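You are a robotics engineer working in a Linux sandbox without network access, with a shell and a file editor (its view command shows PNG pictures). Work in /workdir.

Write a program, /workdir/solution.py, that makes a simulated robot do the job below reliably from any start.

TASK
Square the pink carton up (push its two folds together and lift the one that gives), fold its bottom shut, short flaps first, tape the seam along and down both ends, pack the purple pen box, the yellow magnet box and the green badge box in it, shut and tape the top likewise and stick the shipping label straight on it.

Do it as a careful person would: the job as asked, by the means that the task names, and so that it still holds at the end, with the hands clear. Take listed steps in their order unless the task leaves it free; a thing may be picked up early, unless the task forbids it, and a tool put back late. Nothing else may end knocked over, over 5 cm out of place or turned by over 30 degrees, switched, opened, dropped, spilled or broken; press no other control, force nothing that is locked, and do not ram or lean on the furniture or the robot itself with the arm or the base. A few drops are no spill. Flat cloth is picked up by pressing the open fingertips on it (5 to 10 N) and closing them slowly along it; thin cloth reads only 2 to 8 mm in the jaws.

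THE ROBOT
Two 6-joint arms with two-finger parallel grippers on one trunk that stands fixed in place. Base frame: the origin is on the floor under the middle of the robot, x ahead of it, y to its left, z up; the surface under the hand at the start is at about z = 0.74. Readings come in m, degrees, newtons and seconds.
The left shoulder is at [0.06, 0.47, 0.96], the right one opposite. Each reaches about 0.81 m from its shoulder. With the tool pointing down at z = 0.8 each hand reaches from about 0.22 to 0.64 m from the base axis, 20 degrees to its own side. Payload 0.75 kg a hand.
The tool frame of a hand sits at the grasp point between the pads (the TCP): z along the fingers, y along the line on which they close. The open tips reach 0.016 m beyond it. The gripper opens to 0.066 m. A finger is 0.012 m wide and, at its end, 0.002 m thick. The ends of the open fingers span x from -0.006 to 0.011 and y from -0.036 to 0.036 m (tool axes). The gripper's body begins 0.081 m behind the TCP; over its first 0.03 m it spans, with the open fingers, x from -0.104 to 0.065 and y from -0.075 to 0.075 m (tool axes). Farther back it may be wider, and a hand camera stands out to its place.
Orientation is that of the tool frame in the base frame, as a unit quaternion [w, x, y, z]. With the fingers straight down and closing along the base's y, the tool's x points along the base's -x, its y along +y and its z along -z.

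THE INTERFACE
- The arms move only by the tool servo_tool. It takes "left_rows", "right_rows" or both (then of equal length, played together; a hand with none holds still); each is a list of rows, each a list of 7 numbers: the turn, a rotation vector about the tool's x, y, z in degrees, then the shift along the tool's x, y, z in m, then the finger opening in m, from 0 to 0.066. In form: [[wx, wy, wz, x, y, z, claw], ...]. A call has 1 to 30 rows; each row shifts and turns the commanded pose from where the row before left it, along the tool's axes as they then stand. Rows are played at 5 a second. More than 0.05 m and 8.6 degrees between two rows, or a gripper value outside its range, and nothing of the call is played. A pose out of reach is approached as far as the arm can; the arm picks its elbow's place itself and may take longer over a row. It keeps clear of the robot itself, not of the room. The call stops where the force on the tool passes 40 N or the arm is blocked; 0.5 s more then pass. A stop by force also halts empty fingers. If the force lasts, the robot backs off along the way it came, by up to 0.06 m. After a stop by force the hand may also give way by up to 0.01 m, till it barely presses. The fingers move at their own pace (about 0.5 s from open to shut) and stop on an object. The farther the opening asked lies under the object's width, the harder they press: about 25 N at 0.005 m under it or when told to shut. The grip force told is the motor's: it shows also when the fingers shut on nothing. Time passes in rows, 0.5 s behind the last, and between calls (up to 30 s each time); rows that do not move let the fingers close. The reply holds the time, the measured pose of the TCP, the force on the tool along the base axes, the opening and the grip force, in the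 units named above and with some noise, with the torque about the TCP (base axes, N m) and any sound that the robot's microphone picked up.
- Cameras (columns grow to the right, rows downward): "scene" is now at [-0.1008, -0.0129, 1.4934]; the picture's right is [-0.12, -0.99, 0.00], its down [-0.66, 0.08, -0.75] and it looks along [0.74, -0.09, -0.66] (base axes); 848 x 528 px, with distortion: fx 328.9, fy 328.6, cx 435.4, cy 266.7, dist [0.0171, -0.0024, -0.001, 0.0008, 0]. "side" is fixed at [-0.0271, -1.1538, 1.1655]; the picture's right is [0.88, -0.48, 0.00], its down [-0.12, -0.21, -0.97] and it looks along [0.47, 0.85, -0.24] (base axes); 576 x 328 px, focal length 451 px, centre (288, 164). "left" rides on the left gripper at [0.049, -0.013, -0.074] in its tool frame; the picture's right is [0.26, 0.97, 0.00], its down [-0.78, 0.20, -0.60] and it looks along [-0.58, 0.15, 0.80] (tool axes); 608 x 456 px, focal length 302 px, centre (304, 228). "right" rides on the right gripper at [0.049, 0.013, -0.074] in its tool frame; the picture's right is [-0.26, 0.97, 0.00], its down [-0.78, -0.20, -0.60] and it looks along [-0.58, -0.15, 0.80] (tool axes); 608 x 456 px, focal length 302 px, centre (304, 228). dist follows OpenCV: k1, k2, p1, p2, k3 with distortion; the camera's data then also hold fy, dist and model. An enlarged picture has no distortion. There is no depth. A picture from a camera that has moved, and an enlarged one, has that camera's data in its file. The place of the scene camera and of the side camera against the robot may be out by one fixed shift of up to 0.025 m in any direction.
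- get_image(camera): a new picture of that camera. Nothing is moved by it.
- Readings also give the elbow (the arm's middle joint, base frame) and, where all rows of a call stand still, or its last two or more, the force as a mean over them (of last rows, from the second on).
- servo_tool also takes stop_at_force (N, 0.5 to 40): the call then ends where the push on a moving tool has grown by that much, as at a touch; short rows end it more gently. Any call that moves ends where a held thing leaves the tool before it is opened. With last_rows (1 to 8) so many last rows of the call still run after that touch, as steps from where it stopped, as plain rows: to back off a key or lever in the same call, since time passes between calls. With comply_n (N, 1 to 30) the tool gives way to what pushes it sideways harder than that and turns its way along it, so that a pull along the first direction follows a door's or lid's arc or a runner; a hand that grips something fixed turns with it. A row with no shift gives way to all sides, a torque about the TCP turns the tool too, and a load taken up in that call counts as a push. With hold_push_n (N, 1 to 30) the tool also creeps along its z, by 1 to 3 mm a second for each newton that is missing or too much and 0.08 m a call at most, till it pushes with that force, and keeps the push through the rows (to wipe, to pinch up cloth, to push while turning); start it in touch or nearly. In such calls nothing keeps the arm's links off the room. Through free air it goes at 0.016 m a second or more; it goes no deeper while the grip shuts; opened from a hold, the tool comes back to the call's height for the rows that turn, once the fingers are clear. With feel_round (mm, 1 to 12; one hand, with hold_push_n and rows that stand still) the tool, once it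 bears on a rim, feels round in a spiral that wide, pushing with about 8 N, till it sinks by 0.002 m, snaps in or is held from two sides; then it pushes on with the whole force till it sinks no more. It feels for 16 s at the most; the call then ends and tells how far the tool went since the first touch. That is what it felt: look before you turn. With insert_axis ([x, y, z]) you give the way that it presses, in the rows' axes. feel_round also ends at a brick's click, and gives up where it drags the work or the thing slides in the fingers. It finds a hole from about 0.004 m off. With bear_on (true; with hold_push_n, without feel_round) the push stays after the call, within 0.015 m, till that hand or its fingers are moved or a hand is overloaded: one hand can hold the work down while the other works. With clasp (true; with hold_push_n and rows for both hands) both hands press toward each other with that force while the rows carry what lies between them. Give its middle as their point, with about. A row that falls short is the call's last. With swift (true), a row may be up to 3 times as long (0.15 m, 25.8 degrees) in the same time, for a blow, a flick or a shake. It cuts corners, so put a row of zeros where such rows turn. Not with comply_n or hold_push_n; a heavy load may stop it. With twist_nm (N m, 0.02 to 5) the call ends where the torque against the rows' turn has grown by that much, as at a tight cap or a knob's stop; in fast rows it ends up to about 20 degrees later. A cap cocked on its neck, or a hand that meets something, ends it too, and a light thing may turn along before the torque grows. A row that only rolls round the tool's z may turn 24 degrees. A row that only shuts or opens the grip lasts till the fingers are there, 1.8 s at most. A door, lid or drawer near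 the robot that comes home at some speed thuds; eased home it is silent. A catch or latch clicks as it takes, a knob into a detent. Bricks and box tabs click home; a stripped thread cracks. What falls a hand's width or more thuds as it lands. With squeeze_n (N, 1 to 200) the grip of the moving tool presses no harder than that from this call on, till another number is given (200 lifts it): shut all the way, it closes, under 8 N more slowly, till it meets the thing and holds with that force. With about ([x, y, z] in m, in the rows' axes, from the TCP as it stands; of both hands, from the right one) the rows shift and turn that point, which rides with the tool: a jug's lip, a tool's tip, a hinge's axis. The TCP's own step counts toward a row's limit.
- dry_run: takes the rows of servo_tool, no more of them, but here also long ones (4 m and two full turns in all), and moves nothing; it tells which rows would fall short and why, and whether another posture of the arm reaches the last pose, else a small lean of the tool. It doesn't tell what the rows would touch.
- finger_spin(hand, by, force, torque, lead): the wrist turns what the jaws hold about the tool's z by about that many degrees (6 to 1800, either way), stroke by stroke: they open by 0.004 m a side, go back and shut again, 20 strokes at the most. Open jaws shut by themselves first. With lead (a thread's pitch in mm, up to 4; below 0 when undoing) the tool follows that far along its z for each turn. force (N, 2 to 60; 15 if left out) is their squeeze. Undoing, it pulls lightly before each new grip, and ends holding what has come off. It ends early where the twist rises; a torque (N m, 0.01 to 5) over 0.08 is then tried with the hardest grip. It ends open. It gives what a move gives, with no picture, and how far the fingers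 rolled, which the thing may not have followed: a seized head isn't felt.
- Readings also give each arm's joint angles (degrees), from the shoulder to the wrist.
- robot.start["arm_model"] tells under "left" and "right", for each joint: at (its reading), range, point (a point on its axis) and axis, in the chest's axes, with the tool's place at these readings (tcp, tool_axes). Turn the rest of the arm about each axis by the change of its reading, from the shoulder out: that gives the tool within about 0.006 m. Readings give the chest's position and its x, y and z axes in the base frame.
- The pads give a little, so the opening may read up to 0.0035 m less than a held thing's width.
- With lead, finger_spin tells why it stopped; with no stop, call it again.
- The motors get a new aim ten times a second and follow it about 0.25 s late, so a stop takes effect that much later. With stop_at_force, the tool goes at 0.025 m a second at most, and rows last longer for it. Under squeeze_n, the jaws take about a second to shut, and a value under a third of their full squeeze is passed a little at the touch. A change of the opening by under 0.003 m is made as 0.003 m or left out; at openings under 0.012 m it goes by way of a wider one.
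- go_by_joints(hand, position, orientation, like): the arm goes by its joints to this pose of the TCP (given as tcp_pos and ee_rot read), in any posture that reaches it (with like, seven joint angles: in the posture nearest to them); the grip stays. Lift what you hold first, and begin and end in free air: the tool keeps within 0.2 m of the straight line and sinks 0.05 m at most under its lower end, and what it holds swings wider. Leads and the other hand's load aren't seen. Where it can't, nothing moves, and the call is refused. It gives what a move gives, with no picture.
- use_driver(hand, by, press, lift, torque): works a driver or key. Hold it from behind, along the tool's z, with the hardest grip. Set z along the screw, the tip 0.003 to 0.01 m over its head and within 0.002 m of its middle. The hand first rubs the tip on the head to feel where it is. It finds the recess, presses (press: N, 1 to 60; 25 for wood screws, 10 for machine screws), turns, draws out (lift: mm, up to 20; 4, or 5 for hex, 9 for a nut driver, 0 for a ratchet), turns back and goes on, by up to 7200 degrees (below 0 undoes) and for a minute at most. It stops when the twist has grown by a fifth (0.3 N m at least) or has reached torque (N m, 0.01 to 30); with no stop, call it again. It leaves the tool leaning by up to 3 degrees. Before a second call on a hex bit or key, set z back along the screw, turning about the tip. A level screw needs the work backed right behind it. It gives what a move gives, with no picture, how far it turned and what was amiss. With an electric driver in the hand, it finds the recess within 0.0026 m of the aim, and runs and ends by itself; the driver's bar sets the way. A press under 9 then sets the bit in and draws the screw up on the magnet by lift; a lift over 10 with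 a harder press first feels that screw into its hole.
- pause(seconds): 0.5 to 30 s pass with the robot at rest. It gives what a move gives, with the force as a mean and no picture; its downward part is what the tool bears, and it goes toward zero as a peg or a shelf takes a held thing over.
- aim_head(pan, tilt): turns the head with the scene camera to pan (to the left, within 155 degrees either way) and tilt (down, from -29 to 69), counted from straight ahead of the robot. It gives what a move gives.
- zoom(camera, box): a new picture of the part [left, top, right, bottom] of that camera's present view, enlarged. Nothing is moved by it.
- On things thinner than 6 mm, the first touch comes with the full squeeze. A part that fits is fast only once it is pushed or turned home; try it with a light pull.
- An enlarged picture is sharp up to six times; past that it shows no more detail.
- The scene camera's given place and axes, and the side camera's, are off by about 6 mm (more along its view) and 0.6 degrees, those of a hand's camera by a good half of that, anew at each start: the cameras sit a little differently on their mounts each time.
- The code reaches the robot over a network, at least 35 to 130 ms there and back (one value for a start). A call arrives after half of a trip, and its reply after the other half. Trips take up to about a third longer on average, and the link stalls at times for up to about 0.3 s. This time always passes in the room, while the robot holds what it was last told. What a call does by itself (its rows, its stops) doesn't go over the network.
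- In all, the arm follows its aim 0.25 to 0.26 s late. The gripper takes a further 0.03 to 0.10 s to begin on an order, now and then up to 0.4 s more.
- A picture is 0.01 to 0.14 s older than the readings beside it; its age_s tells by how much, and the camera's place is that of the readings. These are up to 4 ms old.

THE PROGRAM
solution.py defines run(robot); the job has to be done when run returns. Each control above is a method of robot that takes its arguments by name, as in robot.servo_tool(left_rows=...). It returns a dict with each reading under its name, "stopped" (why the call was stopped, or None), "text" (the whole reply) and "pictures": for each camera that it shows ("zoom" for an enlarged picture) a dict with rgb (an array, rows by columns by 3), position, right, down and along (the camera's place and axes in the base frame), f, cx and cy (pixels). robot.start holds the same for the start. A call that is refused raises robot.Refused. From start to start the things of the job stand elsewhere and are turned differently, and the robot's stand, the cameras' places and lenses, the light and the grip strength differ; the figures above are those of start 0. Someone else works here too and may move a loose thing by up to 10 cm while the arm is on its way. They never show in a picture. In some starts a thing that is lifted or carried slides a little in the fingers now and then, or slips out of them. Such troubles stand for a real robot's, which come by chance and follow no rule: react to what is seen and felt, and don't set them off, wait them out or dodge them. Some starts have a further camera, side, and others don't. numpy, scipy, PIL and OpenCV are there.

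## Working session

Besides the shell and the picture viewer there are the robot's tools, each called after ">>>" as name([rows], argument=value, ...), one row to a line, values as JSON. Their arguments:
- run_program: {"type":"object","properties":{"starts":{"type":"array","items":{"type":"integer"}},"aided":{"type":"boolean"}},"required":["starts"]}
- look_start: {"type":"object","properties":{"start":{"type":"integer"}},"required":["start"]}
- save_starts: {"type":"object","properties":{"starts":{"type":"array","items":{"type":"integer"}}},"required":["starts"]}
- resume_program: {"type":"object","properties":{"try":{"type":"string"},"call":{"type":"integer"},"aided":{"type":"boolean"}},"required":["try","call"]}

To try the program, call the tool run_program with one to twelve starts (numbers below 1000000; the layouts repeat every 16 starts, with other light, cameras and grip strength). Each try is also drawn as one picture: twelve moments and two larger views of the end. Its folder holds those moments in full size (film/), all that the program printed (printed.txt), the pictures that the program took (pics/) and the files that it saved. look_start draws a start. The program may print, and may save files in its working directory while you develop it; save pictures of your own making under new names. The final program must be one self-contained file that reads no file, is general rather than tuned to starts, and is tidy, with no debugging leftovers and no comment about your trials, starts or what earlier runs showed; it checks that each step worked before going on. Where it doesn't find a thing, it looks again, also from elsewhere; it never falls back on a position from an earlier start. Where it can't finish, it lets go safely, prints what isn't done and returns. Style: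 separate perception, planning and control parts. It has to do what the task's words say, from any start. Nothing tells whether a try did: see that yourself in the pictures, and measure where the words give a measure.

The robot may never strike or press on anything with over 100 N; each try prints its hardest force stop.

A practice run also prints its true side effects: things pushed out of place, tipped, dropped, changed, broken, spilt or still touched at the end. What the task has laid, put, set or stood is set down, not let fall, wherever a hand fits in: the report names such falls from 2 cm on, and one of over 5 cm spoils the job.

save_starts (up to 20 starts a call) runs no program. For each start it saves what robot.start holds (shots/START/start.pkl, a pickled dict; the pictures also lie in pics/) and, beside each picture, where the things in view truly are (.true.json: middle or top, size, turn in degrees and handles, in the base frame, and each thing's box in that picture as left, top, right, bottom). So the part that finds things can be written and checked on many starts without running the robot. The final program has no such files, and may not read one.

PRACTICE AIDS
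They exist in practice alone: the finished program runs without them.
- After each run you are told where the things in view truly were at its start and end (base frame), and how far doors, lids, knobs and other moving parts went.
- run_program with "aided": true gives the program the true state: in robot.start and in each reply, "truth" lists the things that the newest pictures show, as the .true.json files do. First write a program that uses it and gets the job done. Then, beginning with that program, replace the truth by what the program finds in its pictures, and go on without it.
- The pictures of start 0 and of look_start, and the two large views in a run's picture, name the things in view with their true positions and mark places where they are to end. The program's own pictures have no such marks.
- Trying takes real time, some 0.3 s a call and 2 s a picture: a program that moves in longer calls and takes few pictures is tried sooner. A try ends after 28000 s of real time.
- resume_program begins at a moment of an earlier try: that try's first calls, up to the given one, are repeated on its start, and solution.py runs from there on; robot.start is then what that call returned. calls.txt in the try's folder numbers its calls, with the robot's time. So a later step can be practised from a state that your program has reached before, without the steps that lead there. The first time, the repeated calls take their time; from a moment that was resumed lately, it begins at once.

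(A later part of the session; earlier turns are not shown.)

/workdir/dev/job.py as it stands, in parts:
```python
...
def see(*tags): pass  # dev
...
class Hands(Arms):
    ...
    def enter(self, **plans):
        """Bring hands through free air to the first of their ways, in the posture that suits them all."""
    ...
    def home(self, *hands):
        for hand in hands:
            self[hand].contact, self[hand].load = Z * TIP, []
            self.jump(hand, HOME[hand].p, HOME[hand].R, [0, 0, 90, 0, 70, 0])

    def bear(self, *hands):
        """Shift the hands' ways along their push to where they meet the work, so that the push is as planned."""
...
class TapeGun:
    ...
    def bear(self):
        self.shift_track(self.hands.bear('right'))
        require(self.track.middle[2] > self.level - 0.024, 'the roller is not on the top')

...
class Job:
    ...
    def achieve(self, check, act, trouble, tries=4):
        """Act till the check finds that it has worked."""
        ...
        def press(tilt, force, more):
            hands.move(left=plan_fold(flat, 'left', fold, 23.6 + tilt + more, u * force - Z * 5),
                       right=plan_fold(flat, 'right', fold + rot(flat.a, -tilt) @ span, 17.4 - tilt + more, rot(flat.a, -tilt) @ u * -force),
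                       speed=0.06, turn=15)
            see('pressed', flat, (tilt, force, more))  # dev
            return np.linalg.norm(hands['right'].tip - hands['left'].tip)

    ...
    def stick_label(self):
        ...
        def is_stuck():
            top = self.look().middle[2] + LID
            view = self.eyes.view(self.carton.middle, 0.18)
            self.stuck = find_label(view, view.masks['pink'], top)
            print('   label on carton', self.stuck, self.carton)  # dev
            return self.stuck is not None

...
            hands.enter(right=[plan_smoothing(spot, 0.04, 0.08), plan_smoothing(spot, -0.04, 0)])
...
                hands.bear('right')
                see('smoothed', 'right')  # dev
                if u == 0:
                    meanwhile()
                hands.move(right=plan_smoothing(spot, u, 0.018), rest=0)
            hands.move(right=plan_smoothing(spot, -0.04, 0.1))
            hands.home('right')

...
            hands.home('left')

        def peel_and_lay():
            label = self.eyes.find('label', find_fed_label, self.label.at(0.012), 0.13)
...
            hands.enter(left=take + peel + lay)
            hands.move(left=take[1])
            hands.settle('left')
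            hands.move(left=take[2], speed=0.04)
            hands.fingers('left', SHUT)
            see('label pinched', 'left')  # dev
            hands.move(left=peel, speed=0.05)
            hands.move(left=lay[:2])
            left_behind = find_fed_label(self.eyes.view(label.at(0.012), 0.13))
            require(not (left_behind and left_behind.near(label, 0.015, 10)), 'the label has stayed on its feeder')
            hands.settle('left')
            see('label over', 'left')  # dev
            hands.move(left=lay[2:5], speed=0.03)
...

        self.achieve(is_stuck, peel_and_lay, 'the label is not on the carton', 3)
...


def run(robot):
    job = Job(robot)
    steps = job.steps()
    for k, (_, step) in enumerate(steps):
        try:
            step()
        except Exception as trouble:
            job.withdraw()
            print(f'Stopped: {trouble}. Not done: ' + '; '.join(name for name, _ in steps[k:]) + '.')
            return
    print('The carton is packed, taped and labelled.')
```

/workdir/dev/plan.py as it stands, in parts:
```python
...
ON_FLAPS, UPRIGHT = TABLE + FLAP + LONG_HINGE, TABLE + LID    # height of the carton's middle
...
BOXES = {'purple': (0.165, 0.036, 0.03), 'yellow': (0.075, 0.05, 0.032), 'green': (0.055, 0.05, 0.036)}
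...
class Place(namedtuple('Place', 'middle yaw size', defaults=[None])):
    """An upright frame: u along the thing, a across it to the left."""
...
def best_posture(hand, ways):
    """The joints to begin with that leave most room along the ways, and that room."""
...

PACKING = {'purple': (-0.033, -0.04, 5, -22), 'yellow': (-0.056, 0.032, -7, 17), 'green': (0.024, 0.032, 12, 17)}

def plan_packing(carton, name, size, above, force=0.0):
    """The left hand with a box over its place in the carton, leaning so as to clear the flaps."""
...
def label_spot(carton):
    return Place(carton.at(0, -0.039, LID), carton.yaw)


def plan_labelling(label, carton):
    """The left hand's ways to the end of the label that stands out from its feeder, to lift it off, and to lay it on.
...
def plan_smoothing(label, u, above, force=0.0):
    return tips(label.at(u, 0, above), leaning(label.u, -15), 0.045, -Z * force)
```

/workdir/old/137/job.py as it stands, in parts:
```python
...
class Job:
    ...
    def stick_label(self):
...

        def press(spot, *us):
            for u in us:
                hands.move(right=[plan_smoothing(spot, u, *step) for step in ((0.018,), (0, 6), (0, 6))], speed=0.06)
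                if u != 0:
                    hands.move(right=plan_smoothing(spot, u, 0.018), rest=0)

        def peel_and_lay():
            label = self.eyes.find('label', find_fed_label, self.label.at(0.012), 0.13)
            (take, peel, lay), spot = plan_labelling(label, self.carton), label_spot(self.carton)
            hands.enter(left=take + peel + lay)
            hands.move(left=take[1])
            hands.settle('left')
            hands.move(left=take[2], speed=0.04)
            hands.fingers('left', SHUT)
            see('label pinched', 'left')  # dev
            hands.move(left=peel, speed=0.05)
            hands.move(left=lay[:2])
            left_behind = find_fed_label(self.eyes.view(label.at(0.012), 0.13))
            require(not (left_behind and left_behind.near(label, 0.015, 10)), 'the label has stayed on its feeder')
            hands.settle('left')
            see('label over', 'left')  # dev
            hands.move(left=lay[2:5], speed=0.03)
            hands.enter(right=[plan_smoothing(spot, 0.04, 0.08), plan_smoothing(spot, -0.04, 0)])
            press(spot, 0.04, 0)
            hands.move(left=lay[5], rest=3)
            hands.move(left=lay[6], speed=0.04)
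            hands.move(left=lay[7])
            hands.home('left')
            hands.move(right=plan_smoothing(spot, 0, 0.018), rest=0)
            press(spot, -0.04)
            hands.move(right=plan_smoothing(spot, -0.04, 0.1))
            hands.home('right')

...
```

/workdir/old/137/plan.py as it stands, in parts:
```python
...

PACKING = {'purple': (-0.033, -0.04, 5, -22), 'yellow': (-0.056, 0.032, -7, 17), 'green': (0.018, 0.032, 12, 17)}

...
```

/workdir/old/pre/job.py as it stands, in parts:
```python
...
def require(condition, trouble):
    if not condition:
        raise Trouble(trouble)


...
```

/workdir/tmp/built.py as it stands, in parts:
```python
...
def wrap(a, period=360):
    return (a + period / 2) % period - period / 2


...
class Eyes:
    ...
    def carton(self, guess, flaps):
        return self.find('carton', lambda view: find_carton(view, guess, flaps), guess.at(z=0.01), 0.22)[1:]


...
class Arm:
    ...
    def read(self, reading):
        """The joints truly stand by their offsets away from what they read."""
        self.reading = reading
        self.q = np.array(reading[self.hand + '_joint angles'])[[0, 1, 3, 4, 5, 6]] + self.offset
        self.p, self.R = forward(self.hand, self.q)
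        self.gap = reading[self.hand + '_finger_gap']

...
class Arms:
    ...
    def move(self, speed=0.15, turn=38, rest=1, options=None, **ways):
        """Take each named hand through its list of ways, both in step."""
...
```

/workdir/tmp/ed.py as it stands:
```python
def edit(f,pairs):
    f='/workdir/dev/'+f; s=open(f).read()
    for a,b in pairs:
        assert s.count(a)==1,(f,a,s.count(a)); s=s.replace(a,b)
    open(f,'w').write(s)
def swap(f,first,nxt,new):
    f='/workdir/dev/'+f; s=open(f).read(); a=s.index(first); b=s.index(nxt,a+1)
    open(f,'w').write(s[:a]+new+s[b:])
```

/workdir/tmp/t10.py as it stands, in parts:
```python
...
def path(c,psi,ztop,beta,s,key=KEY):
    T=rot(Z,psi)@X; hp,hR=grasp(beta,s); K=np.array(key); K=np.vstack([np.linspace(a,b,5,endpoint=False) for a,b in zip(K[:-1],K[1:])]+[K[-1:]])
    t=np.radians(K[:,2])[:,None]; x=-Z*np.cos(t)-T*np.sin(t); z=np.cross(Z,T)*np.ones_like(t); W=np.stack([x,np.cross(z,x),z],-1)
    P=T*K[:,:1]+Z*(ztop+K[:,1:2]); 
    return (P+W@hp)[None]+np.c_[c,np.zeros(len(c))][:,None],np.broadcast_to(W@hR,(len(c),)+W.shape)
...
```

View /workdir/tmp/s.png

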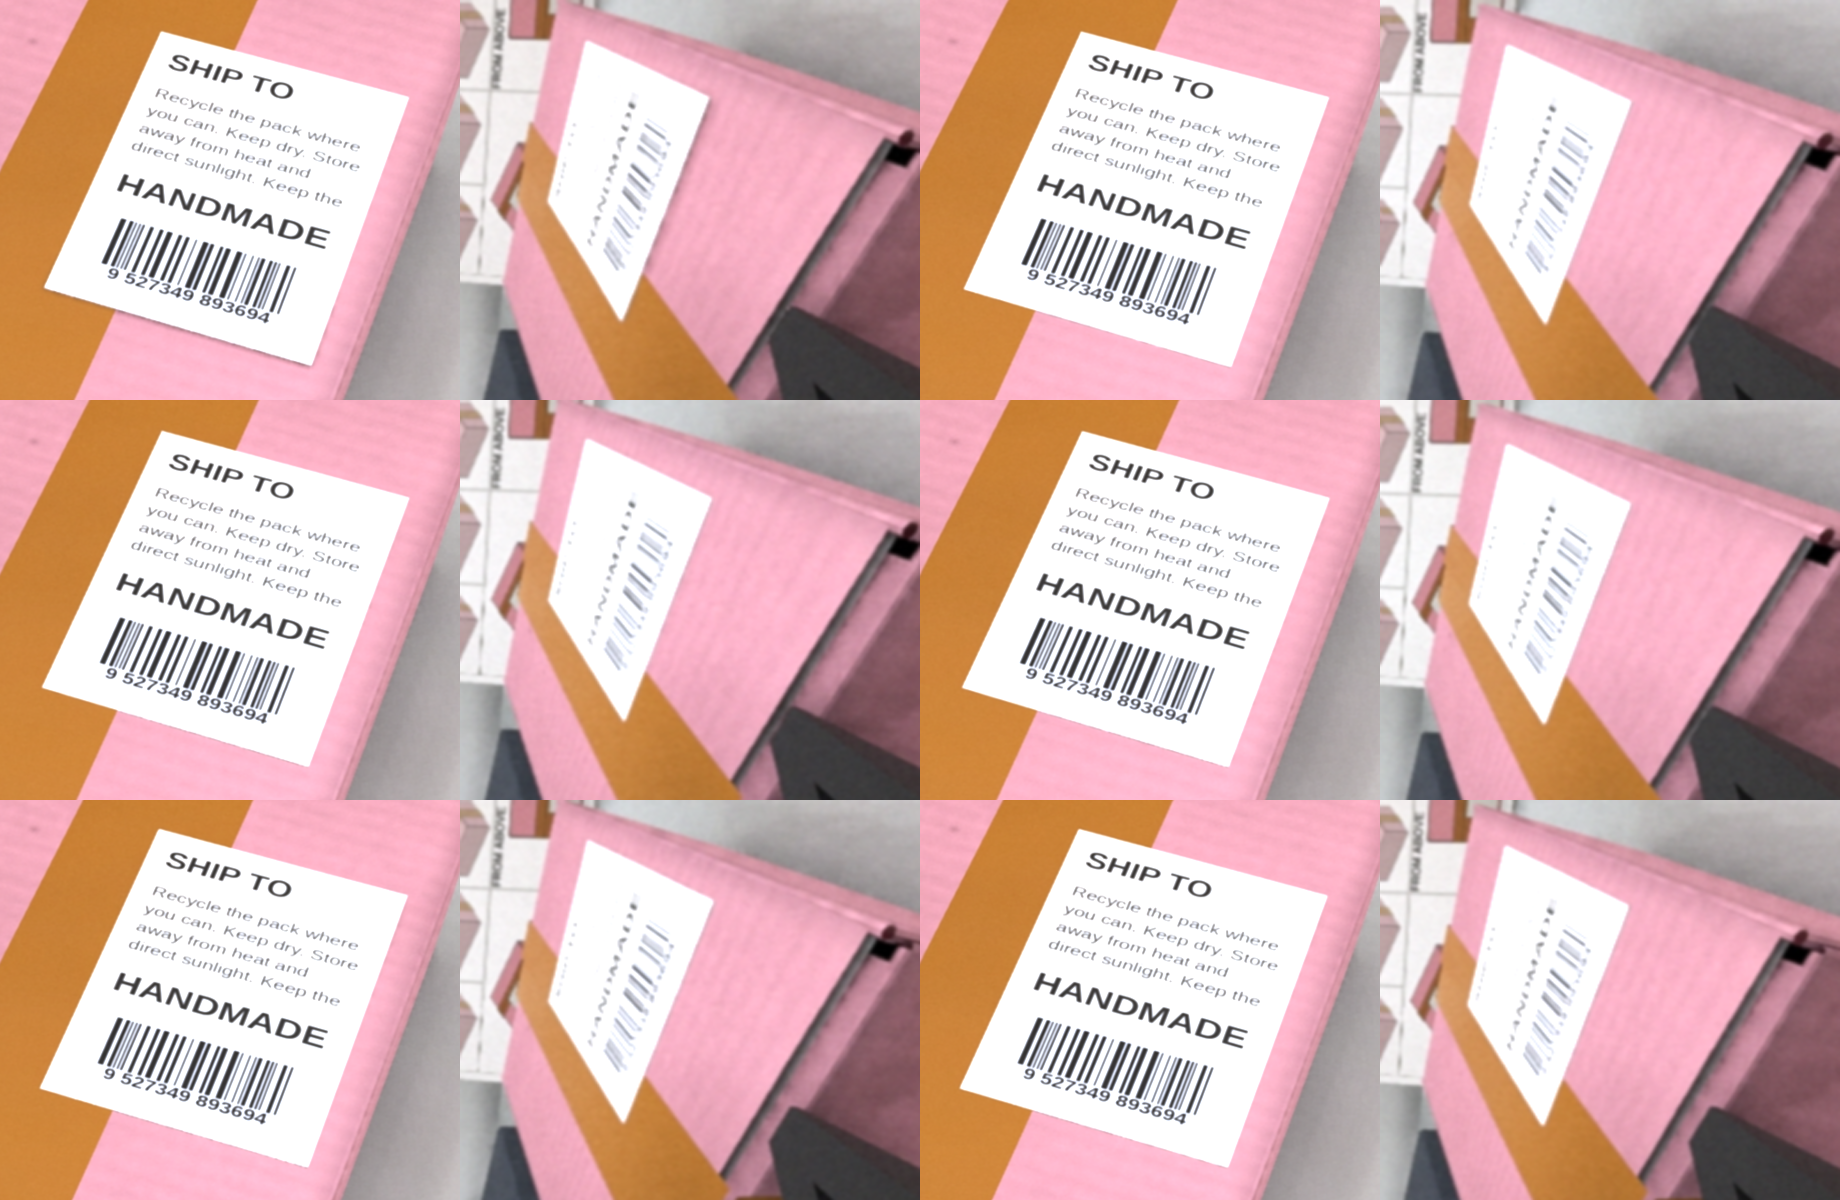

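```bash
cd /workdir; python3 - <<'E'
import sys; sys.path.insert(0,'tmp')
from ed import edit
s=open('dev/job.py').read()
a=s.index("        def press(spot, *us):"); b=s.index("        def peel_and_lay():")
s=s[:a]+'''        def smooth(spot, meanwhile=lambda: None):
            """Press its far end on, then its middle while something else is done, and then its near end."""
            hands.enter(right=[plan_smoothing(spot, 0.04, 0.08), plan_smoothing(spot, -0.04, 0)])
            for u in (0.04, 0, -0.04):
                hands.move(right=[plan_smoothing(spot, u, 0.018), plan_smoothing(spot, u, 0, 6)], speed=0.06, rest=3)
                hands.bear('right')
                see('smoothed', 'right')  # dev
                if u == 0:
                    meanwhile()
                hands.move(right=plan_smoothing(spot, u, 0.018), rest=0)
            hands.move(right=plan_smoothing(spot, -0.04, 0.1))
            hands.home('right')

        def let_go(opened, back, up):
            hands.move(left=opened, rest=3)
            hands.move(left=back, speed=0.04)
            hands.move(left=up)
            hands.home('left')

'''+s[b:]
a=s.index("            hands.enter(right=[plan_smoothing(spot, 0.04, 0.08), plan_smoothing(spot, -0.04, 0)])\n            press(spot"); b=s.index("\n\ndef run(robot)")
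s=s[:a]+'''            smooth(label_spot(self.carton), partial(let_go, *lay[5:]))

        self.achieve(is_stuck, peel_and_lay, 'the label is not on the carton', 3)
        smooth(self.stuck._replace(yaw=self.carton.yaw))
        require(is_stuck() and abs(wrap(self.stuck.yaw - self.carton.yaw, 180)) < 6, 'the label is askew')
'''+s[b:]
s=s.replace("(take, peel, lay), spot = plan_labelling(label, self.carton), label_spot(self.carton)","take, peel, lay = plan_labelling(label, self.carton)")
open('dev/job.py','w').write(s)
edit('plan.py',[("'green': (0.018, 0.032, 12, 17)","'green': (0.024, 0.032, 12, 17)")])
E
sed -n '/def stick_label/,$p' dev/job.py; cat > /tmp/reach.py <<'E'
import sys; sys.path.insert(0,'/workdir/dev')
from plan import *
import plan
for u in (0.018,0.024):
    plan.PACKING['green']=(u,0.032,12,17); out=[]
    for x in (0.385,0.41,0.44):
        for yaw in (-13,-20,-27):
            for y in (-0.005,0.035):
                c=Place(np.array([x,y,UPRIGHT]),yaw); out.append(round(best_posture('left',[plan_packing(c,'green',BOXES['green'],a) for a in (0.21,0.11,0.07,0.02,0)])[1]))
    print(u,out)
E
python3 /tmp/reach.py
```

```text
    def stick_label(self):
        hands = self.hands

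        def is_stuck():
            top = self.look().middle[2] + LID
            view = self.eyes.view(self.carton.middle, 0.18)
            self.stuck = find_label(view, view.masks['pink'], top)
            print('   label on carton', self.stuck, self.carton)  # dev
            return self.stuck is not None

        def smooth(spot, meanwhile=lambda: None):
            """Press its far end on, then its middle while something else is done, and then its near end."""
            hands.enter(right=[plan_smoothing(spot, 0.04, 0.08), plan_smoothing(spot, -0.04, 0)])
            for u in (0.04, 0, -0.04):
                hands.move(right=[plan_smoothing(spot, u, 0.018), plan_smoothing(spot, u, 0, 6)], speed=0.06, rest=3)
                hands.bear('right')
                see('smoothed', 'right')  # dev
                if u == 0:
                    meanwhile()
                hands.move(right=plan_smoothing(spot, u, 0.018), rest=0)
            hands.move(right=plan_smoothing(spot, -0.04, 0.1))
            hands.home('right')

        def let_go(opened, back, up):
            hands.move(left=opened, rest=3)
            hands.move(left=back, speed=0.04)
            hands.move(left=up)
            hands.home('left')

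        def peel_and_lay():
            label = self.eyes.find('label', find_fed_label, self.label.at(0.012), 0.13)
            take, peel, lay = plan_labelling(label, self.carton)
            hands.enter(left=take + peel + lay)
            hands.move(left=take[1])
            hands.settle('left')
            hands.move(left=take[2], speed=0.04)
            hands.fingers('left', SHUT)
            see('label pinched', 'left')  # dev
            hands.move(left=peel, speed=0.05)
            hands.move(left=lay[:2])
            left_behind = find_fed_label(self.eyes.view(label.at(0.012), 0.13))
            require(not (left_behind and left_behind.near(label, 0.015, 10)), 'the label has stayed on its feeder')
            hands.settle('left')
            see('label over', 'left')  # dev
            hands.move(left=lay[2:5], speed=0.03)
            smooth(label_spot(self.carton), partial(let_go, *lay[5:]))

        self.achieve(is_stuck, peel_and_lay, 'the label is not on the carton', 3)
        smooth(self.stuck._replace(yaw=self.carton.yaw))
        require(is_stuck() and abs(wrap(self.stuck.yaw - self.carton.yaw, 180)) < 6, 'the label is askew')


def run(robot):
    job = Job(robot)
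    steps = job.steps()
    for k, (_, step) in enumerate(steps):
        try:
            step()
        except Exception as trouble:
            job.withdraw()
            print(f'Stopped: {trouble}. Not done: ' + '; '.join(name for name, _ in steps[k:]) + '.')
            return
    print('The carton is packed, taped and labelled.')
0.018 [10, 19, 12, 20, 13, 21, 5, 16, 7, 17, 9, 18, -90, 11, -8, 12, 2, 14]
0.024 [9, 18, 10, 19, 12, 20, 4, 15, 6, 16, 7, 17, -90, 10, -90, 11, -4, 12]
```

```bash
cd /workdir; for f in runs/138_start*/log.txt runs/129_start*/log.txt; do echo -n "$(grep -o 'front [0-9.]*' $f | cut -c7-11) "; grep -A1 "MARK yellow" $f | tail -1 | sed 's/.*carton \[[^]]*\]//' | cut -c1-22; done | sort | tr '\n' ';'
```

```text
0.4  [380.  11.] [-20.  90;0.4  [380.  13.] [-20.  90;0.4  [381.  12.] [-20.  90;0.4  [382.  12.] [-21.  90;0.4  [382.  13.] [-21.  90;0.4  [382.  15.] [-20.  90;0.4  [382.  15.] [-20.  90;0.4  [383.  14.] [-20.  90;0.4  [383.  14.] [-20.  90;0.4  [383.  15.] [-20.  90;0.4  [383.  15.] [-20.  90;0.4  [383.  16.] [-20.  90;0.4  [383.  16.] [-20.  90;0.4  [383.  16.] [-20.  90;0.4  [384.   9.] [-20.  90;0.4  [384.  15.] [-19.  90;0.4  [384.  15.] [-20.  90;0.4  [384.  17.] [-20.  90;0.4  [385.  13.] [-20.  90;0.4  [385.  16.] [-19.  90;0.427  [409.  13.] [-21.  90;0.427 0.4 0.4  [350.  18.] [-28.  90;
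```

```bash
cd /workdir; python3 dev/build.py && python3 tmp/unused.py solution.py && cp solution.py old/solution_144.py
```

```text
2068 lines
unused __getitem__
unused run
attr stored only {'__doc__'}
undefined set()
long lines 3 154
```

>>> run_program(starts=[109,110,111,112,113,114,115,116,117,118,119,120], aided=false)

```text
start 109: the program ran to its end; ended at 1035 s after 556 calls; force stops 0; side effects: none; picture: runs/144_start109/film.png
truly, at the start (base frame, m): pink carton middle [0.47, -0.055, 0.742], turned -90.0 degrees; purple pen box middle [0.456, 0.25, 0.755], turned 31.0 degrees; pink carton inside top [0.425, -0.055, 0.828], turned -90.0 degrees; yellow magnet box middle [0.355, 0.136, 0.756], turned 7.0 degrees; green badge box middle [0.515, 0.128, 0.758], turned -87.0 degrees; shipping label middle [0.6, 0.17, 0.815], turned -90.0 degrees; pink carton front bottom flap middle [0.376, -0.055, 0.742], turned to 0.0 degrees (shut 90.0, open 0.0); pink carton left bottom flap middle [0.38, -0.02, 0.749], turned to 0.0 degrees (shut 90.0, open 0.0); pink carton left wall middle [0.47, -0.02, 0.749], turned to 2.0 degrees (shut 90.0, open 0.0); pink carton back bottom flap middle [0.376, -0.225, 0.752], turned to 0.0 degrees (shut 90.0, open 0.0); pink carton right bottom flap middle [0.38, -0.26, 0.745], turned to -0.0 degrees (shut 90.0, open 0.0); pink carton back wall middle [0.47, -0.225, 0.752], turned to 178.0 degrees (shut 90.0, open 0.0); pink carton right wall middle [0.47, -0.26, 0.745], turned to 2.0 degrees (shut 90.0, open 0.0); pink carton left top flap middle [0.56, -0.02, 0.749], turned to 0.0 degrees (shut 90.0, open 0.0); pink carton front top flap middle [0.564, -0.055, 0.742], turned to 0.0 degrees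 (shut 90.0, open 0.0); label feeder middle [0.626, 0.17, 0.777], turned -90.0 degrees
truly, at the end (base frame, m): pink carton middle [0.362, -0.184, 0.792], turned 157.0 degrees; purple pen box middle [0.346, -0.124, 0.762], turned -23.0 degrees; pink carton inside top [0.396, -0.105, 0.748], turned 157.0 degrees; yellow magnet box middle [0.357, -0.047, 0.763], turned -23.0 degrees; green badge box middle [0.432, -0.077, 0.764], turned -23.0 degrees; shipping label middle [0.379, -0.137, 0.845], turned -112.0 degrees; teal tape gun middle [0.491, -0.465, 0.769], turned 9.0 degrees; pink carton front top flap middle [0.379, -0.145, 0.843], turned to 90.2 degrees (shut 90.0, open 0.0); pink carton left top flap middle [0.465, -0.136, 0.834], turned to 96.5 degrees (shut 90.0, open 0.0)
truly, parts that move: pink carton front bottom flap turns from 90 (shut) to 0 (open) degrees: 0 at the start, -40.9 to 90.3 on the way, 90 at the end; pink carton left bottom flap turns from 90 (shut) to 0 (open) degrees: 0 at the start, 0 to 149.8 on the way, 89.7 at the end; pink carton left wall turns from 90 (shut) to 0 (open) degrees: 2 at the start, 2 to 135 on the way, 87.7 at the end; pink carton back bottom flap turns from 90 (shut) to 0 (open) degrees: 0 at the start, -42.2 to 90.4 on the way, 90 at the end; pink carton right bottom flap turns from 90 (shut) to 0 (open) degrees: -0 at the start, -0 to 159 on the way, 89.7 at the end; pink carton back wall turns from 90 (shut) to 0 (open) degrees: 178 at the start, 45 to 178 on the way, 92.3 at the end; pink carton right wall turns from 90 (shut) to 0 (open) degrees: 2 at the start, 2 to 135 on the way, 87.7 at the end; pink carton left top flap turns from 90 (shut) to 0 (open) degrees: 0 at the start, 0 to 158.2 on the way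, 96.5 at the end
Setback: the fingers have missed the yellow box
The carton is packed, taped and labelled.

start 110: the program ran to its end; ended at 983 s after 555 calls; force stops 0; side effects: none; picture: runs/144_start110/film.png
truly, at the start (base frame, m): purple pen box middle [0.379, 0.194, 0.755], turned -136.0 degrees; pink carton inside top [0.46, -0.142, 0.828], turned -89.0 degrees; yellow magnet box middle [0.391, 0.042, 0.756], turned -74.0 degrees; green badge box middle [0.498, 0.21, 0.758], turned -166.0 degrees; shipping label middle [0.623, 0.123, 0.815], turned -118.0 degrees; pink carton left bottom flap middle [0.415, -0.107, 0.749], turned to 0.0 degrees (shut 90.0, open 0.0); pink carton front bottom flap middle [0.411, -0.142, 0.742], turned to 0.0 degrees (shut 90.0, open 0.0); pink carton back bottom flap middle [0.413, -0.312, 0.752], turned to 0.0 degrees (shut 90.0, open 0.0); pink carton left wall middle [0.504, -0.106, 0.749], turned to 2.0 degrees (shut 90.0, open 0.0); label feeder middle [0.646, 0.111, 0.777], turned -118.0 degrees; pink carton back wall middle [0.507, -0.311, 0.752], turned to 178.0 degrees (shut 90.0, open 0.0); pink carton left top flap middle [0.594, -0.105, 0.749], turned to 0.0 degrees (shut 90.0, open 0.0); pink carton front top flap middle [0.599, -0.14, 0.742], turned to 0.0 degrees (shut 90.0, open 0.0)
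truly, at the end (base frame, m): pink carton middle [0.375, -0.192, 0.792], turned 159.0 degrees; purple pen box middle [0.356, -0.133, 0.762], turned 161.0 degrees; pink carton inside top [0.406, -0.111, 0.748], turned 159.0 degrees; yellow magnet box middle [0.364, -0.06, 0.763], turned -21.0 degrees; green badge box middle [0.435, -0.085, 0.764], turned 159.0 degrees; shipping label middle [0.388, -0.144, 0.845], turned -109.0 degrees; teal tape gun middle [0.496, -0.515, 0.769], turned 10.0 degrees; pink carton front top flap middle [0.39, -0.152, 0.843], turned to 90.3 degrees (shut 90.0, open 0.0); pink carton left top flap middle [0.476, -0.139, 0.834], turned to 97.1 degrees (shut 90.0, open 0.0)
truly, parts that move: pink carton left bottom flap turns from 90 (shut) to 0 (open) degrees: 0 at the start, -0.2 to 151.6 on the way, 89.7 at the end; pink carton front bottom flap turns from 90 (shut) to 0 (open) degrees: 0 at the start, -37.1 to 90.3 on the way, 90 at the end; pink carton back bottom flap turns from 90 (shut) to 0 (open) degrees: 0 at the start, -39.7 to 90.5 on the way, 90 at the end; pink carton left wall turns from 90 (shut) to 0 (open) degrees: 2 at the start, 2 to 135 on the way, 87.7 at the end; pink carton back wall turns from 90 (shut) to 0 (open) degrees: 178 at the start, 45 to 178 on the way, 92.3 at the end; pink carton left top flap turns from 90 (shut) to 0 (open) degrees: 0 at the start, 0 to 159.1 on the way, 97.1 at the end; pink carton front top flap turns from 90 (shut) to 0 (open) degrees: 0 at the start, -43.2 to 90.4 on the way, 90.3 at the end; pink carton right bottom flap turns from 90 (shut) to 0 (open) degrees: -0 at the start, -0 to 159.5 on the way, 89.7 at the end
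The carton is packed, taped and labelled.

start 111: the program ran to its end; ended at 977 s after 545 calls; force stops 0; side effects: none; picture: runs/144_start111/film.png
truly, at the start (base frame, m): pink carton middle [0.47, -0.105, 0.742], turned -90.0 degrees; purple pen box middle [0.453, 0.189, 0.755], turned 16.0 degrees; pink carton inside top [0.425, -0.105, 0.828], turned -90.0 degrees; yellow magnet box middle [0.379, 0.06, 0.756], turned 91.0 degrees; green badge box middle [0.477, 0.059, 0.758], turned 7.0 degrees; shipping label middle [0.6, 0.12, 0.815], turned -90.0 degrees; pink carton left bottom flap middle [0.38, -0.07, 0.749], turned to 0.0 degrees (shut 90.0, open 0.0); pink carton front bottom flap middle [0.376, -0.105, 0.742], turned to 0.0 degrees (shut 90.0, open 0.0); pink carton back bottom flap middle [0.376, -0.275, 0.752], turned to 0.0 degrees (shut 90.0, open 0.0); pink carton left wall middle [0.47, -0.07, 0.749], turned to 2.0 degrees (shut 90.0, open 0.0); pink carton back wall middle [0.47, -0.275, 0.752], turned to 178.0 degrees (shut 90.0, open 0.0); pink carton left top flap middle [0.56, -0.07, 0.749], turned to 0.0 degrees (shut 90.0, open 0.0); pink carton front top flap middle [0.564, -0.105, 0.742], turned to 0.0 degrees (shut 90.0, open 0.0); pink carton back top flap middle [0.564, -0.275, 0.752], turned to 0.0 degrees (shut 90.0, open 0.0)
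truly, at the end (base frame, m): pink carton middle [0.357, -0.189, 0.792], turned 156.0 degrees; purple pen box middle [0.34, -0.133, 0.762], turned -24.0 degrees; pink carton inside top [0.392, -0.11, 0.748], turned 156.0 degrees; yellow magnet box middle [0.351, -0.052, 0.763], turned 157.0 degrees; green badge box middle [0.425, -0.086, 0.764], turned -23.0 degrees; shipping label middle [0.372, -0.142, 0.845], turned -114.0 degrees; teal tape gun middle [0.486, -0.511, 0.769], turned 11.0 degrees; pink carton front top flap middle [0.374, -0.149, 0.843], turned to 90.2 degrees (shut 90.0, open 0.0); pink carton left top flap middle [0.46, -0.142, 0.834], turned to 96.6 degrees (shut 90.0, open 0.0)
truly, parts that move: pink carton left bottom flap turns from 90 (shut) to 0 (open) degrees: 0 at the start, 0 to 144.9 on the way, 89.7 at the end; pink carton front bottom flap turns from 90 (shut) to 0 (open) degrees: 0 at the start, -35.8 to 90.3 on the way, 90 at the end; pink carton back bottom flap turns from 90 (shut) to 0 (open) degrees: 0 at the start, -39.1 to 90.4 on the way, 90 at the end; pink carton left wall turns from 90 (shut) to 0 (open) degrees: 2 at the start, 2 to 135 on the way, 87.7 at the end; pink carton back wall turns from 90 (shut) to 0 (open) degrees: 178 at the start, 45 to 178 on the way, 92.3 at the end; pink carton left top flap turns from 90 (shut) to 0 (open) degrees: 0 at the start, 0 to 158.1 on the way, 96.6 at the end; pink carton front top flap turns from 90 (shut) to 0 (open) degrees: 0 at the start, -43.3 to 90.4 on the way, 90.2 at the end; pink carton back top flap turns from 90 (shut) to 0 (open) degrees: 0 at the start, -44 to 90.3 on the way, 90.2 at the end
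The carton is packed, taped and labelled.

start 112: the program ran to its end; ended at 982 s after 557 calls; force stops 0; side effects: none; picture: runs/144_start112/film.png
truly, at the start (base frame, m): purple pen box middle [0.449, 0.227, 0.755], turned 104.0 degrees; pink carton inside top [0.44, -0.108, 0.828], turned -94.0 degrees; yellow magnet box middle [0.347, 0.117, 0.756], turned 147.0 degrees; green badge box middle [0.484, 0.087, 0.758], turned -165.0 degrees; shipping label middle [0.653, 0.113, 0.815], turned -112.0 degrees; pink carton back bottom flap middle [0.379, -0.274, 0.752], turned to 0.0 degrees (shut 90.0, open 0.0); pink carton front bottom flap middle [0.39, -0.104, 0.742], turned to 0.0 degrees (shut 90.0, open 0.0); pink carton left bottom flap middle [0.397, -0.069, 0.749], turned to 0.0 degrees (shut 90.0, open 0.0); pink carton right bottom flap middle [0.38, -0.309, 0.745], turned to -0.0 degrees (shut 90.0, open 0.0); pink carton back wall middle [0.473, -0.28, 0.752], turned to 178.0 degrees (shut 90.0, open 0.0); pink carton left wall middle [0.486, -0.076, 0.749], turned to 2.0 degrees (shut 90.0, open 0.0); pink carton right wall middle [0.47, -0.315, 0.745], turned to 2.0 degrees (shut 90.0, open 0.0); pink carton back top flap middle [0.566, -0.286, 0.752], turned to 0.0 degrees (shut 90.0, open 0.0); pink carton left top flap middle [0.576, -0.082, 0.749], turned to 0.0 degrees (shut 90.0, open 0.0); pink carton front top flap middle [0.578, -0.117, 0.742], turned to 0.0 degrees (shut 90.0, open 0.0); pink carton right top flap middle [0.56, -0.321, 0.745], turned to -0.0 degrees (shut 90.0, open 0.0)
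truly, at the end (base frame, m): pink carton middle [0.354, -0.188, 0.792], turned 156.0 degrees; purple pen box middle [0.342, -0.131, 0.762], turned 155.0 degrees; pink carton inside top [0.39, -0.109, 0.748], turned 156.0 degrees; yellow magnet box middle [0.35, -0.05, 0.763], turned 156.0 degrees; green badge box middle [0.423, -0.081, 0.764], turned 156.0 degrees; shipping label middle [0.372, -0.144, 0.845], turned -115.0 degrees; teal tape gun middle [0.488, -0.505, 0.769], turned 14.0 degrees; pink carton front top flap middle [0.372, -0.148, 0.843], turned to 90.3 degrees (shut 90.0, open 0.0); pink carton left top flap middle [0.458, -0.141, 0.834], turned to 96.6 degrees (shut 90.0, open 0.0)
truly, parts that move: pink carton back bottom flap turns from 90 (shut) to 0 (open) degrees: 0 at the start, -40.7 to 90.4 on the way, 90 at the end; pink carton front bottom flap turns from 90 (shut) to 0 (open) degrees: 0 at the start, -38.7 to 90.3 on the way, 90 at the end; pink carton left bottom flap turns from 90 (shut) to 0 (open) degrees: 0 at the start, 0 to 147.8 on the way, 89.7 at the end; pink carton right bottom flap turns from 90 (shut) to 0 (open) degrees: -0 at the start, -0 to 158.8 on the way, 89.7 at the end; pink carton back wall turns from 90 (shut) to 0 (open) degrees: 178 at the start, 45 to 178 on the way, 92.2 at the end; pink carton left wall turns from 90 (shut) to 0 (open) degrees: 2 at the start, 2 to 135 on the way, 87.8 at the end; pink carton right wall turns from 90 (shut) to 0 (open) degrees: 2 at the start, 2 to 135 on the way, 87.8 at the end; pink carton back top flap turns from 90 (shut) to 0 (open) degrees: 0 at the start, -44.7 to 90.3 on the way, 90.2 at the end
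The carton is packed, taped and labelled.

start 113: the program ran to its end; ended at 984 s after 528 calls; force stops 0; side effects: none; picture: runs/144_start113/film.png
truly, at the start (base frame, m): pink carton middle [0.478, -0.124, 0.742], turned -86.0 degrees; purple pen box middle [0.491, 0.112, 0.755], turned 60.0 degrees; pink carton inside top [0.434, -0.128, 0.828], turned -86.0 degrees; yellow magnet box middle [0.359, 0.086, 0.756], turned -30.0 degrees; green badge box middle [0.531, 0.241, 0.758], turned -95.0 degrees; shipping label middle [0.6, 0.12, 0.815], turned -90.0 degrees; pink carton left bottom flap middle [0.386, -0.096, 0.749], turned to 0.0 degrees (shut 90.0, open 0.0); pink carton front bottom flap middle [0.384, -0.131, 0.742], turned to 0.0 degrees (shut 90.0, open 0.0); pink carton left wall middle [0.475, -0.089, 0.749], turned to 2.0 degrees (shut 90.0, open 0.0); pink carton back bottom flap middle [0.397, -0.301, 0.752], turned to 0.0 degrees (shut 90.0, open 0.0); label feeder middle [0.626, 0.12, 0.777], turned -90.0 degrees; pink carton right bottom flap middle [0.404, -0.336, 0.745], turned to -0.0 degrees (shut 90.0, open 0.0); pink carton back wall middle [0.491, -0.294, 0.752], turned to 178.0 degrees (shut 90.0, open 0.0); pink carton left top flap middle [0.565, -0.082, 0.749], turned to 0.0 degrees (shut 90.0, open 0.0); pink carton front top flap middle [0.572, -0.117, 0.742], turned to 0.0 degrees (shut 90.0, open 0.0)
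truly, at the end (base frame, m): pink carton middle [0.365, -0.187, 0.792], turned 156.0 degrees; purple pen box middle [0.35, -0.127, 0.762], turned 155.0 degrees; pink carton inside top [0.4, -0.107, 0.748], turned 156.0 degrees; yellow magnet box middle [0.36, -0.051, 0.763], turned -24.0 degrees; green badge box middle [0.428, -0.08, 0.764], turned -26.0 degrees; shipping label middle [0.38, -0.141, 0.845], turned -114.0 degrees; teal tape gun middle [0.492, -0.505, 0.769], turned 7.0 degrees; pink carton front top flap middle [0.383, -0.147, 0.843], turned to 90.2 degrees (shut 90.0, open 0.0); pink carton left top flap middle [0.469, -0.139, 0.834], turned to 96.6 degrees (shut 90.0, open 0.0)
truly, parts that move: pink carton left bottom flap turns from 90 (shut) to 0 (open) degrees: 0 at the start, 0 to 145.9 on the way, 89.7 at the end; pink carton front bottom flap turns from 90 (shut) to 0 (open) degrees: 0 at the start, -39.3 to 90.3 on the way, 90 at the end; pink carton left wall turns from 90 (shut) to 0 (open) degrees: 2 at the start, 2 to 135 on the way, 87.8 at the end; pink carton back bottom flap turns from 90 (shut) to 0 (open) degrees: 0 at the start, -42 to 90.4 on the way, 90 at the end; pink carton right bottom flap turns from 90 (shut) to 0 (open) degrees: -0 at the start, -0 to 158.8 on the way, 89.7 at the end; pink carton back wall turns from 90 (shut) to 0 (open) degrees: 178 at the start, 45 to 178 on the way, 92.2 at the end; pink carton left top flap turns from 90 (shut) to 0 (open) degrees: 0 at the start, -0.1 to 158.2 on the way, 96.6 at the end; pink carton front top flap turns from 90 (shut) to 0 (open) degrees: 0 at the start, -42.9 to 90.4 on the way, 90.2 at the end
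The carton is packed, taped and labelled.

start 114: the program ran to its end; ended at 965 s after 541 calls; force stops 0; side effects: none; picture: runs/144_start114/film.png
truly, at the start (base frame, m): pink carton middle [0.447, -0.128, 0.742], turned -69.0 degrees; purple pen box middle [0.521, 0.229, 0.755], turned 178.0 degrees; pink carton inside top [0.405, -0.144, 0.828], turned -69.0 degrees; yellow magnet box middle [0.361, 0.128, 0.756], turned 84.0 degrees; green badge box middle [0.489, 0.113, 0.758], turned -65.0 degrees; shipping label middle [0.627, 0.129, 0.815], turned -97.0 degrees; pink carton left bottom flap middle [0.35, -0.127, 0.749], turned to 0.0 degrees (shut 90.0, open 0.0); pink carton front bottom flap middle [0.359, -0.161, 0.742], turned to 0.0 degrees (shut 90.0, open 0.0); pink carton left wall middle [0.434, -0.095, 0.749], turned to 2.0 degrees (shut 90.0, open 0.0); pink carton back bottom flap middle [0.42, -0.32, 0.752], turned to 0.0 degrees (shut 90.0, open 0.0); pink carton right bottom flap middle [0.436, -0.352, 0.745], turned to -0.0 degrees (shut 90.0, open 0.0); pink carton back wall middle [0.507, -0.287, 0.752], turned to 178.0 degrees (shut 90.0, open 0.0); pink carton left top flap middle [0.518, -0.063, 0.749], turned to 0.0 degrees (shut 90.0, open 0.0); pink carton front top flap middle [0.534, -0.094, 0.742], turned to 0.0 degrees (shut 90.0, open 0.0); label feeder middle [0.653, 0.126, 0.777], turned -97.0 degrees; pink carton back top flap middle [0.595, -0.253, 0.752], turned to 0.0 degrees (shut 90.0, open 0.0)
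truly, at the end (base frame, m): pink carton middle [0.371, -0.182, 0.792], turned 156.0 degrees; purple pen box middle [0.353, -0.127, 0.762], turned 158.0 degrees; pink carton inside top [0.406, -0.102, 0.748], turned 156.0 degrees; yellow magnet box middle [0.364, -0.045, 0.763], turned 157.0 degrees; green badge box middle [0.434, -0.076, 0.764], turned -23.0 degrees; shipping label middle [0.387, -0.136, 0.845], turned -113.0 degrees; teal tape gun middle [0.49, -0.511, 0.769], turned 11.0 degrees; pink carton front top flap middle [0.388, -0.142, 0.843], turned to 90.1 degrees (shut 90.0, open 0.0); pink carton left top flap middle [0.474, -0.134, 0.835], turned to 95.7 degrees (shut 90.0, open 0.0)
truly, parts that move: pink carton left bottom flap turns from 90 (shut) to 0 (open) degrees: 0 at the start, 0 to 147.1 on the way, 89.7 at the end; pink carton front bottom flap turns from 90 (shut) to 0 (open) degrees: 0 at the start, -39.1 to 90.3 on the way, 90 at the end; pink carton left wall turns from 90 (shut) to 0 (open) degrees: 2 at the start, 2 to 135 on the way, 87.7 at the end; pink carton back bottom flap turns from 90 (shut) to 0 (open) degrees: 0 at the start, -40.4 to 90.4 on the way, 90 at the end; pink carton right bottom flap turns from 90 (shut) to 0 (open) degrees: -0 at the start, -0 to 153.9 on the way, 89.7 at the end; pink carton back wall turns from 90 (shut) to 0 (open) degrees: 178 at the start, 45 to 178 on the way, 92.3 at the end; pink carton left top flap turns from 90 (shut) to 0 (open) degrees: 0 at the start, -0.1 to 156.6 on the way, 95.7 at the end; pink carton front top flap turns from 90 (shut) to 0 (open) degrees: 0 at the start, -41.1 to 90.4 on the way, 90.1 at the end
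The carton is packed, taped and labelled.

start 115: the program ran to its end; ended at 1005 s after 562 calls; force stops 0; side effects: none; picture: runs/144_start115/film.png
truly, at the start (base frame, m): pink carton middle [0.503, -0.128, 0.742], turned -87.0 degrees; purple pen box middle [0.416, 0.164, 0.755], turned -177.0 degrees; pink carton inside top [0.458, -0.13, 0.828], turned -87.0 degrees; yellow magnet box middle [0.366, 0.046, 0.756], turned -11.0 degrees; green badge box middle [0.477, 0.062, 0.758], turned -46.0 degrees; shipping label middle [0.653, 0.085, 0.815], turned -119.0 degrees; pink carton front bottom flap middle [0.409, -0.132, 0.742], turned to 0.0 degrees (shut 90.0, open 0.0); pink carton left bottom flap middle [0.411, -0.097, 0.749], turned to 0.0 degrees (shut 90.0, open 0.0); pink carton back bottom flap middle [0.417, -0.302, 0.752], turned to 0.0 degrees (shut 90.0, open 0.0); pink carton right bottom flap middle [0.423, -0.337, 0.745], turned to -0.0 degrees (shut 90.0, open 0.0); pink carton left wall middle [0.501, -0.093, 0.749], turned to 2.0 degrees (shut 90.0, open 0.0); pink carton back wall middle [0.511, -0.297, 0.752], turned to 178.0 degrees (shut 90.0, open 0.0); pink carton right wall middle [0.513, -0.333, 0.745], turned to 2.0 degrees (shut 90.0, open 0.0); label feeder middle [0.676, 0.072, 0.777], turned -119.0 degrees; pink carton front top flap middle [0.597, -0.123, 0.742], turned to 0.0 degrees (shut 90.0, open 0.0); pink carton left top flap middle [0.591, -0.088, 0.749], turned to 0.0 degrees (shut 90.0, open 0.0)
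truly, at the end (base frame, m): pink carton middle [0.376, -0.185, 0.792], turned 158.0 degrees; purple pen box middle [0.364, -0.127, 0.762], turned 158.0 degrees; pink carton inside top [0.408, -0.105, 0.748], turned 158.0 degrees; yellow magnet box middle [0.364, -0.049, 0.763], turned -21.0 degrees; green badge box middle [0.441, -0.08, 0.764], turned -22.0 degrees; shipping label middle [0.392, -0.141, 0.845], turned -111.0 degrees; teal tape gun middle [0.495, -0.512, 0.769], turned 10.0 degrees; pink carton front top flap middle [0.392, -0.145, 0.843], turned to 90.2 degrees (shut 90.0, open 0.0); pink carton left top flap middle [0.478, -0.134, 0.834], turned to 97.0 degrees (shut 90.0, open 0.0)
truly, parts that move: pink carton front bottom flap turns from 90 (shut) to 0 (open) degrees: 0 at the start, -36.4 to 90.3 on the way, 90 at the end; pink carton left bottom flap turns from 90 (shut) to 0 (open) degrees: 0 at the start, 0 to 149.9 on the way, 89.7 at the end; pink carton back bottom flap turns from 90 (shut) to 0 (open) degrees: 0 at the start, -40.4 to 90.4 on the way, 90 at the end; pink carton right bottom flap turns from 90 (shut) to 0 (open) degrees: -0 at the start, -0 to 159.3 on the way, 89.7 at the end; pink carton left wall turns from 90 (shut) to 0 (open) degrees: 2 at the start, 2 to 135 on the way, 87.8 at the end; pink carton back wall turns from 90 (shut) to 0 (open) degrees: 178 at the start, 45 to 178 on the way, 92.2 at the end; pink carton right wall turns from 90 (shut) to 0 (open) degrees: 2 at the start, 2 to 135 on the way, 87.8 at the end; pink carton front top flap turns from 90 (shut) to 0 (open) degrees: 0 at the start, -41.7 to 90.4 on the way, 90.2 at the end
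Setback: the green box has moved
The carton is packed, taped and labelled.

start 116: the program ran to its end; ended at 203 s after 173 calls; force stops 8, the hardest at 55 N; side effects: none; picture: runs/144_start116/film.png
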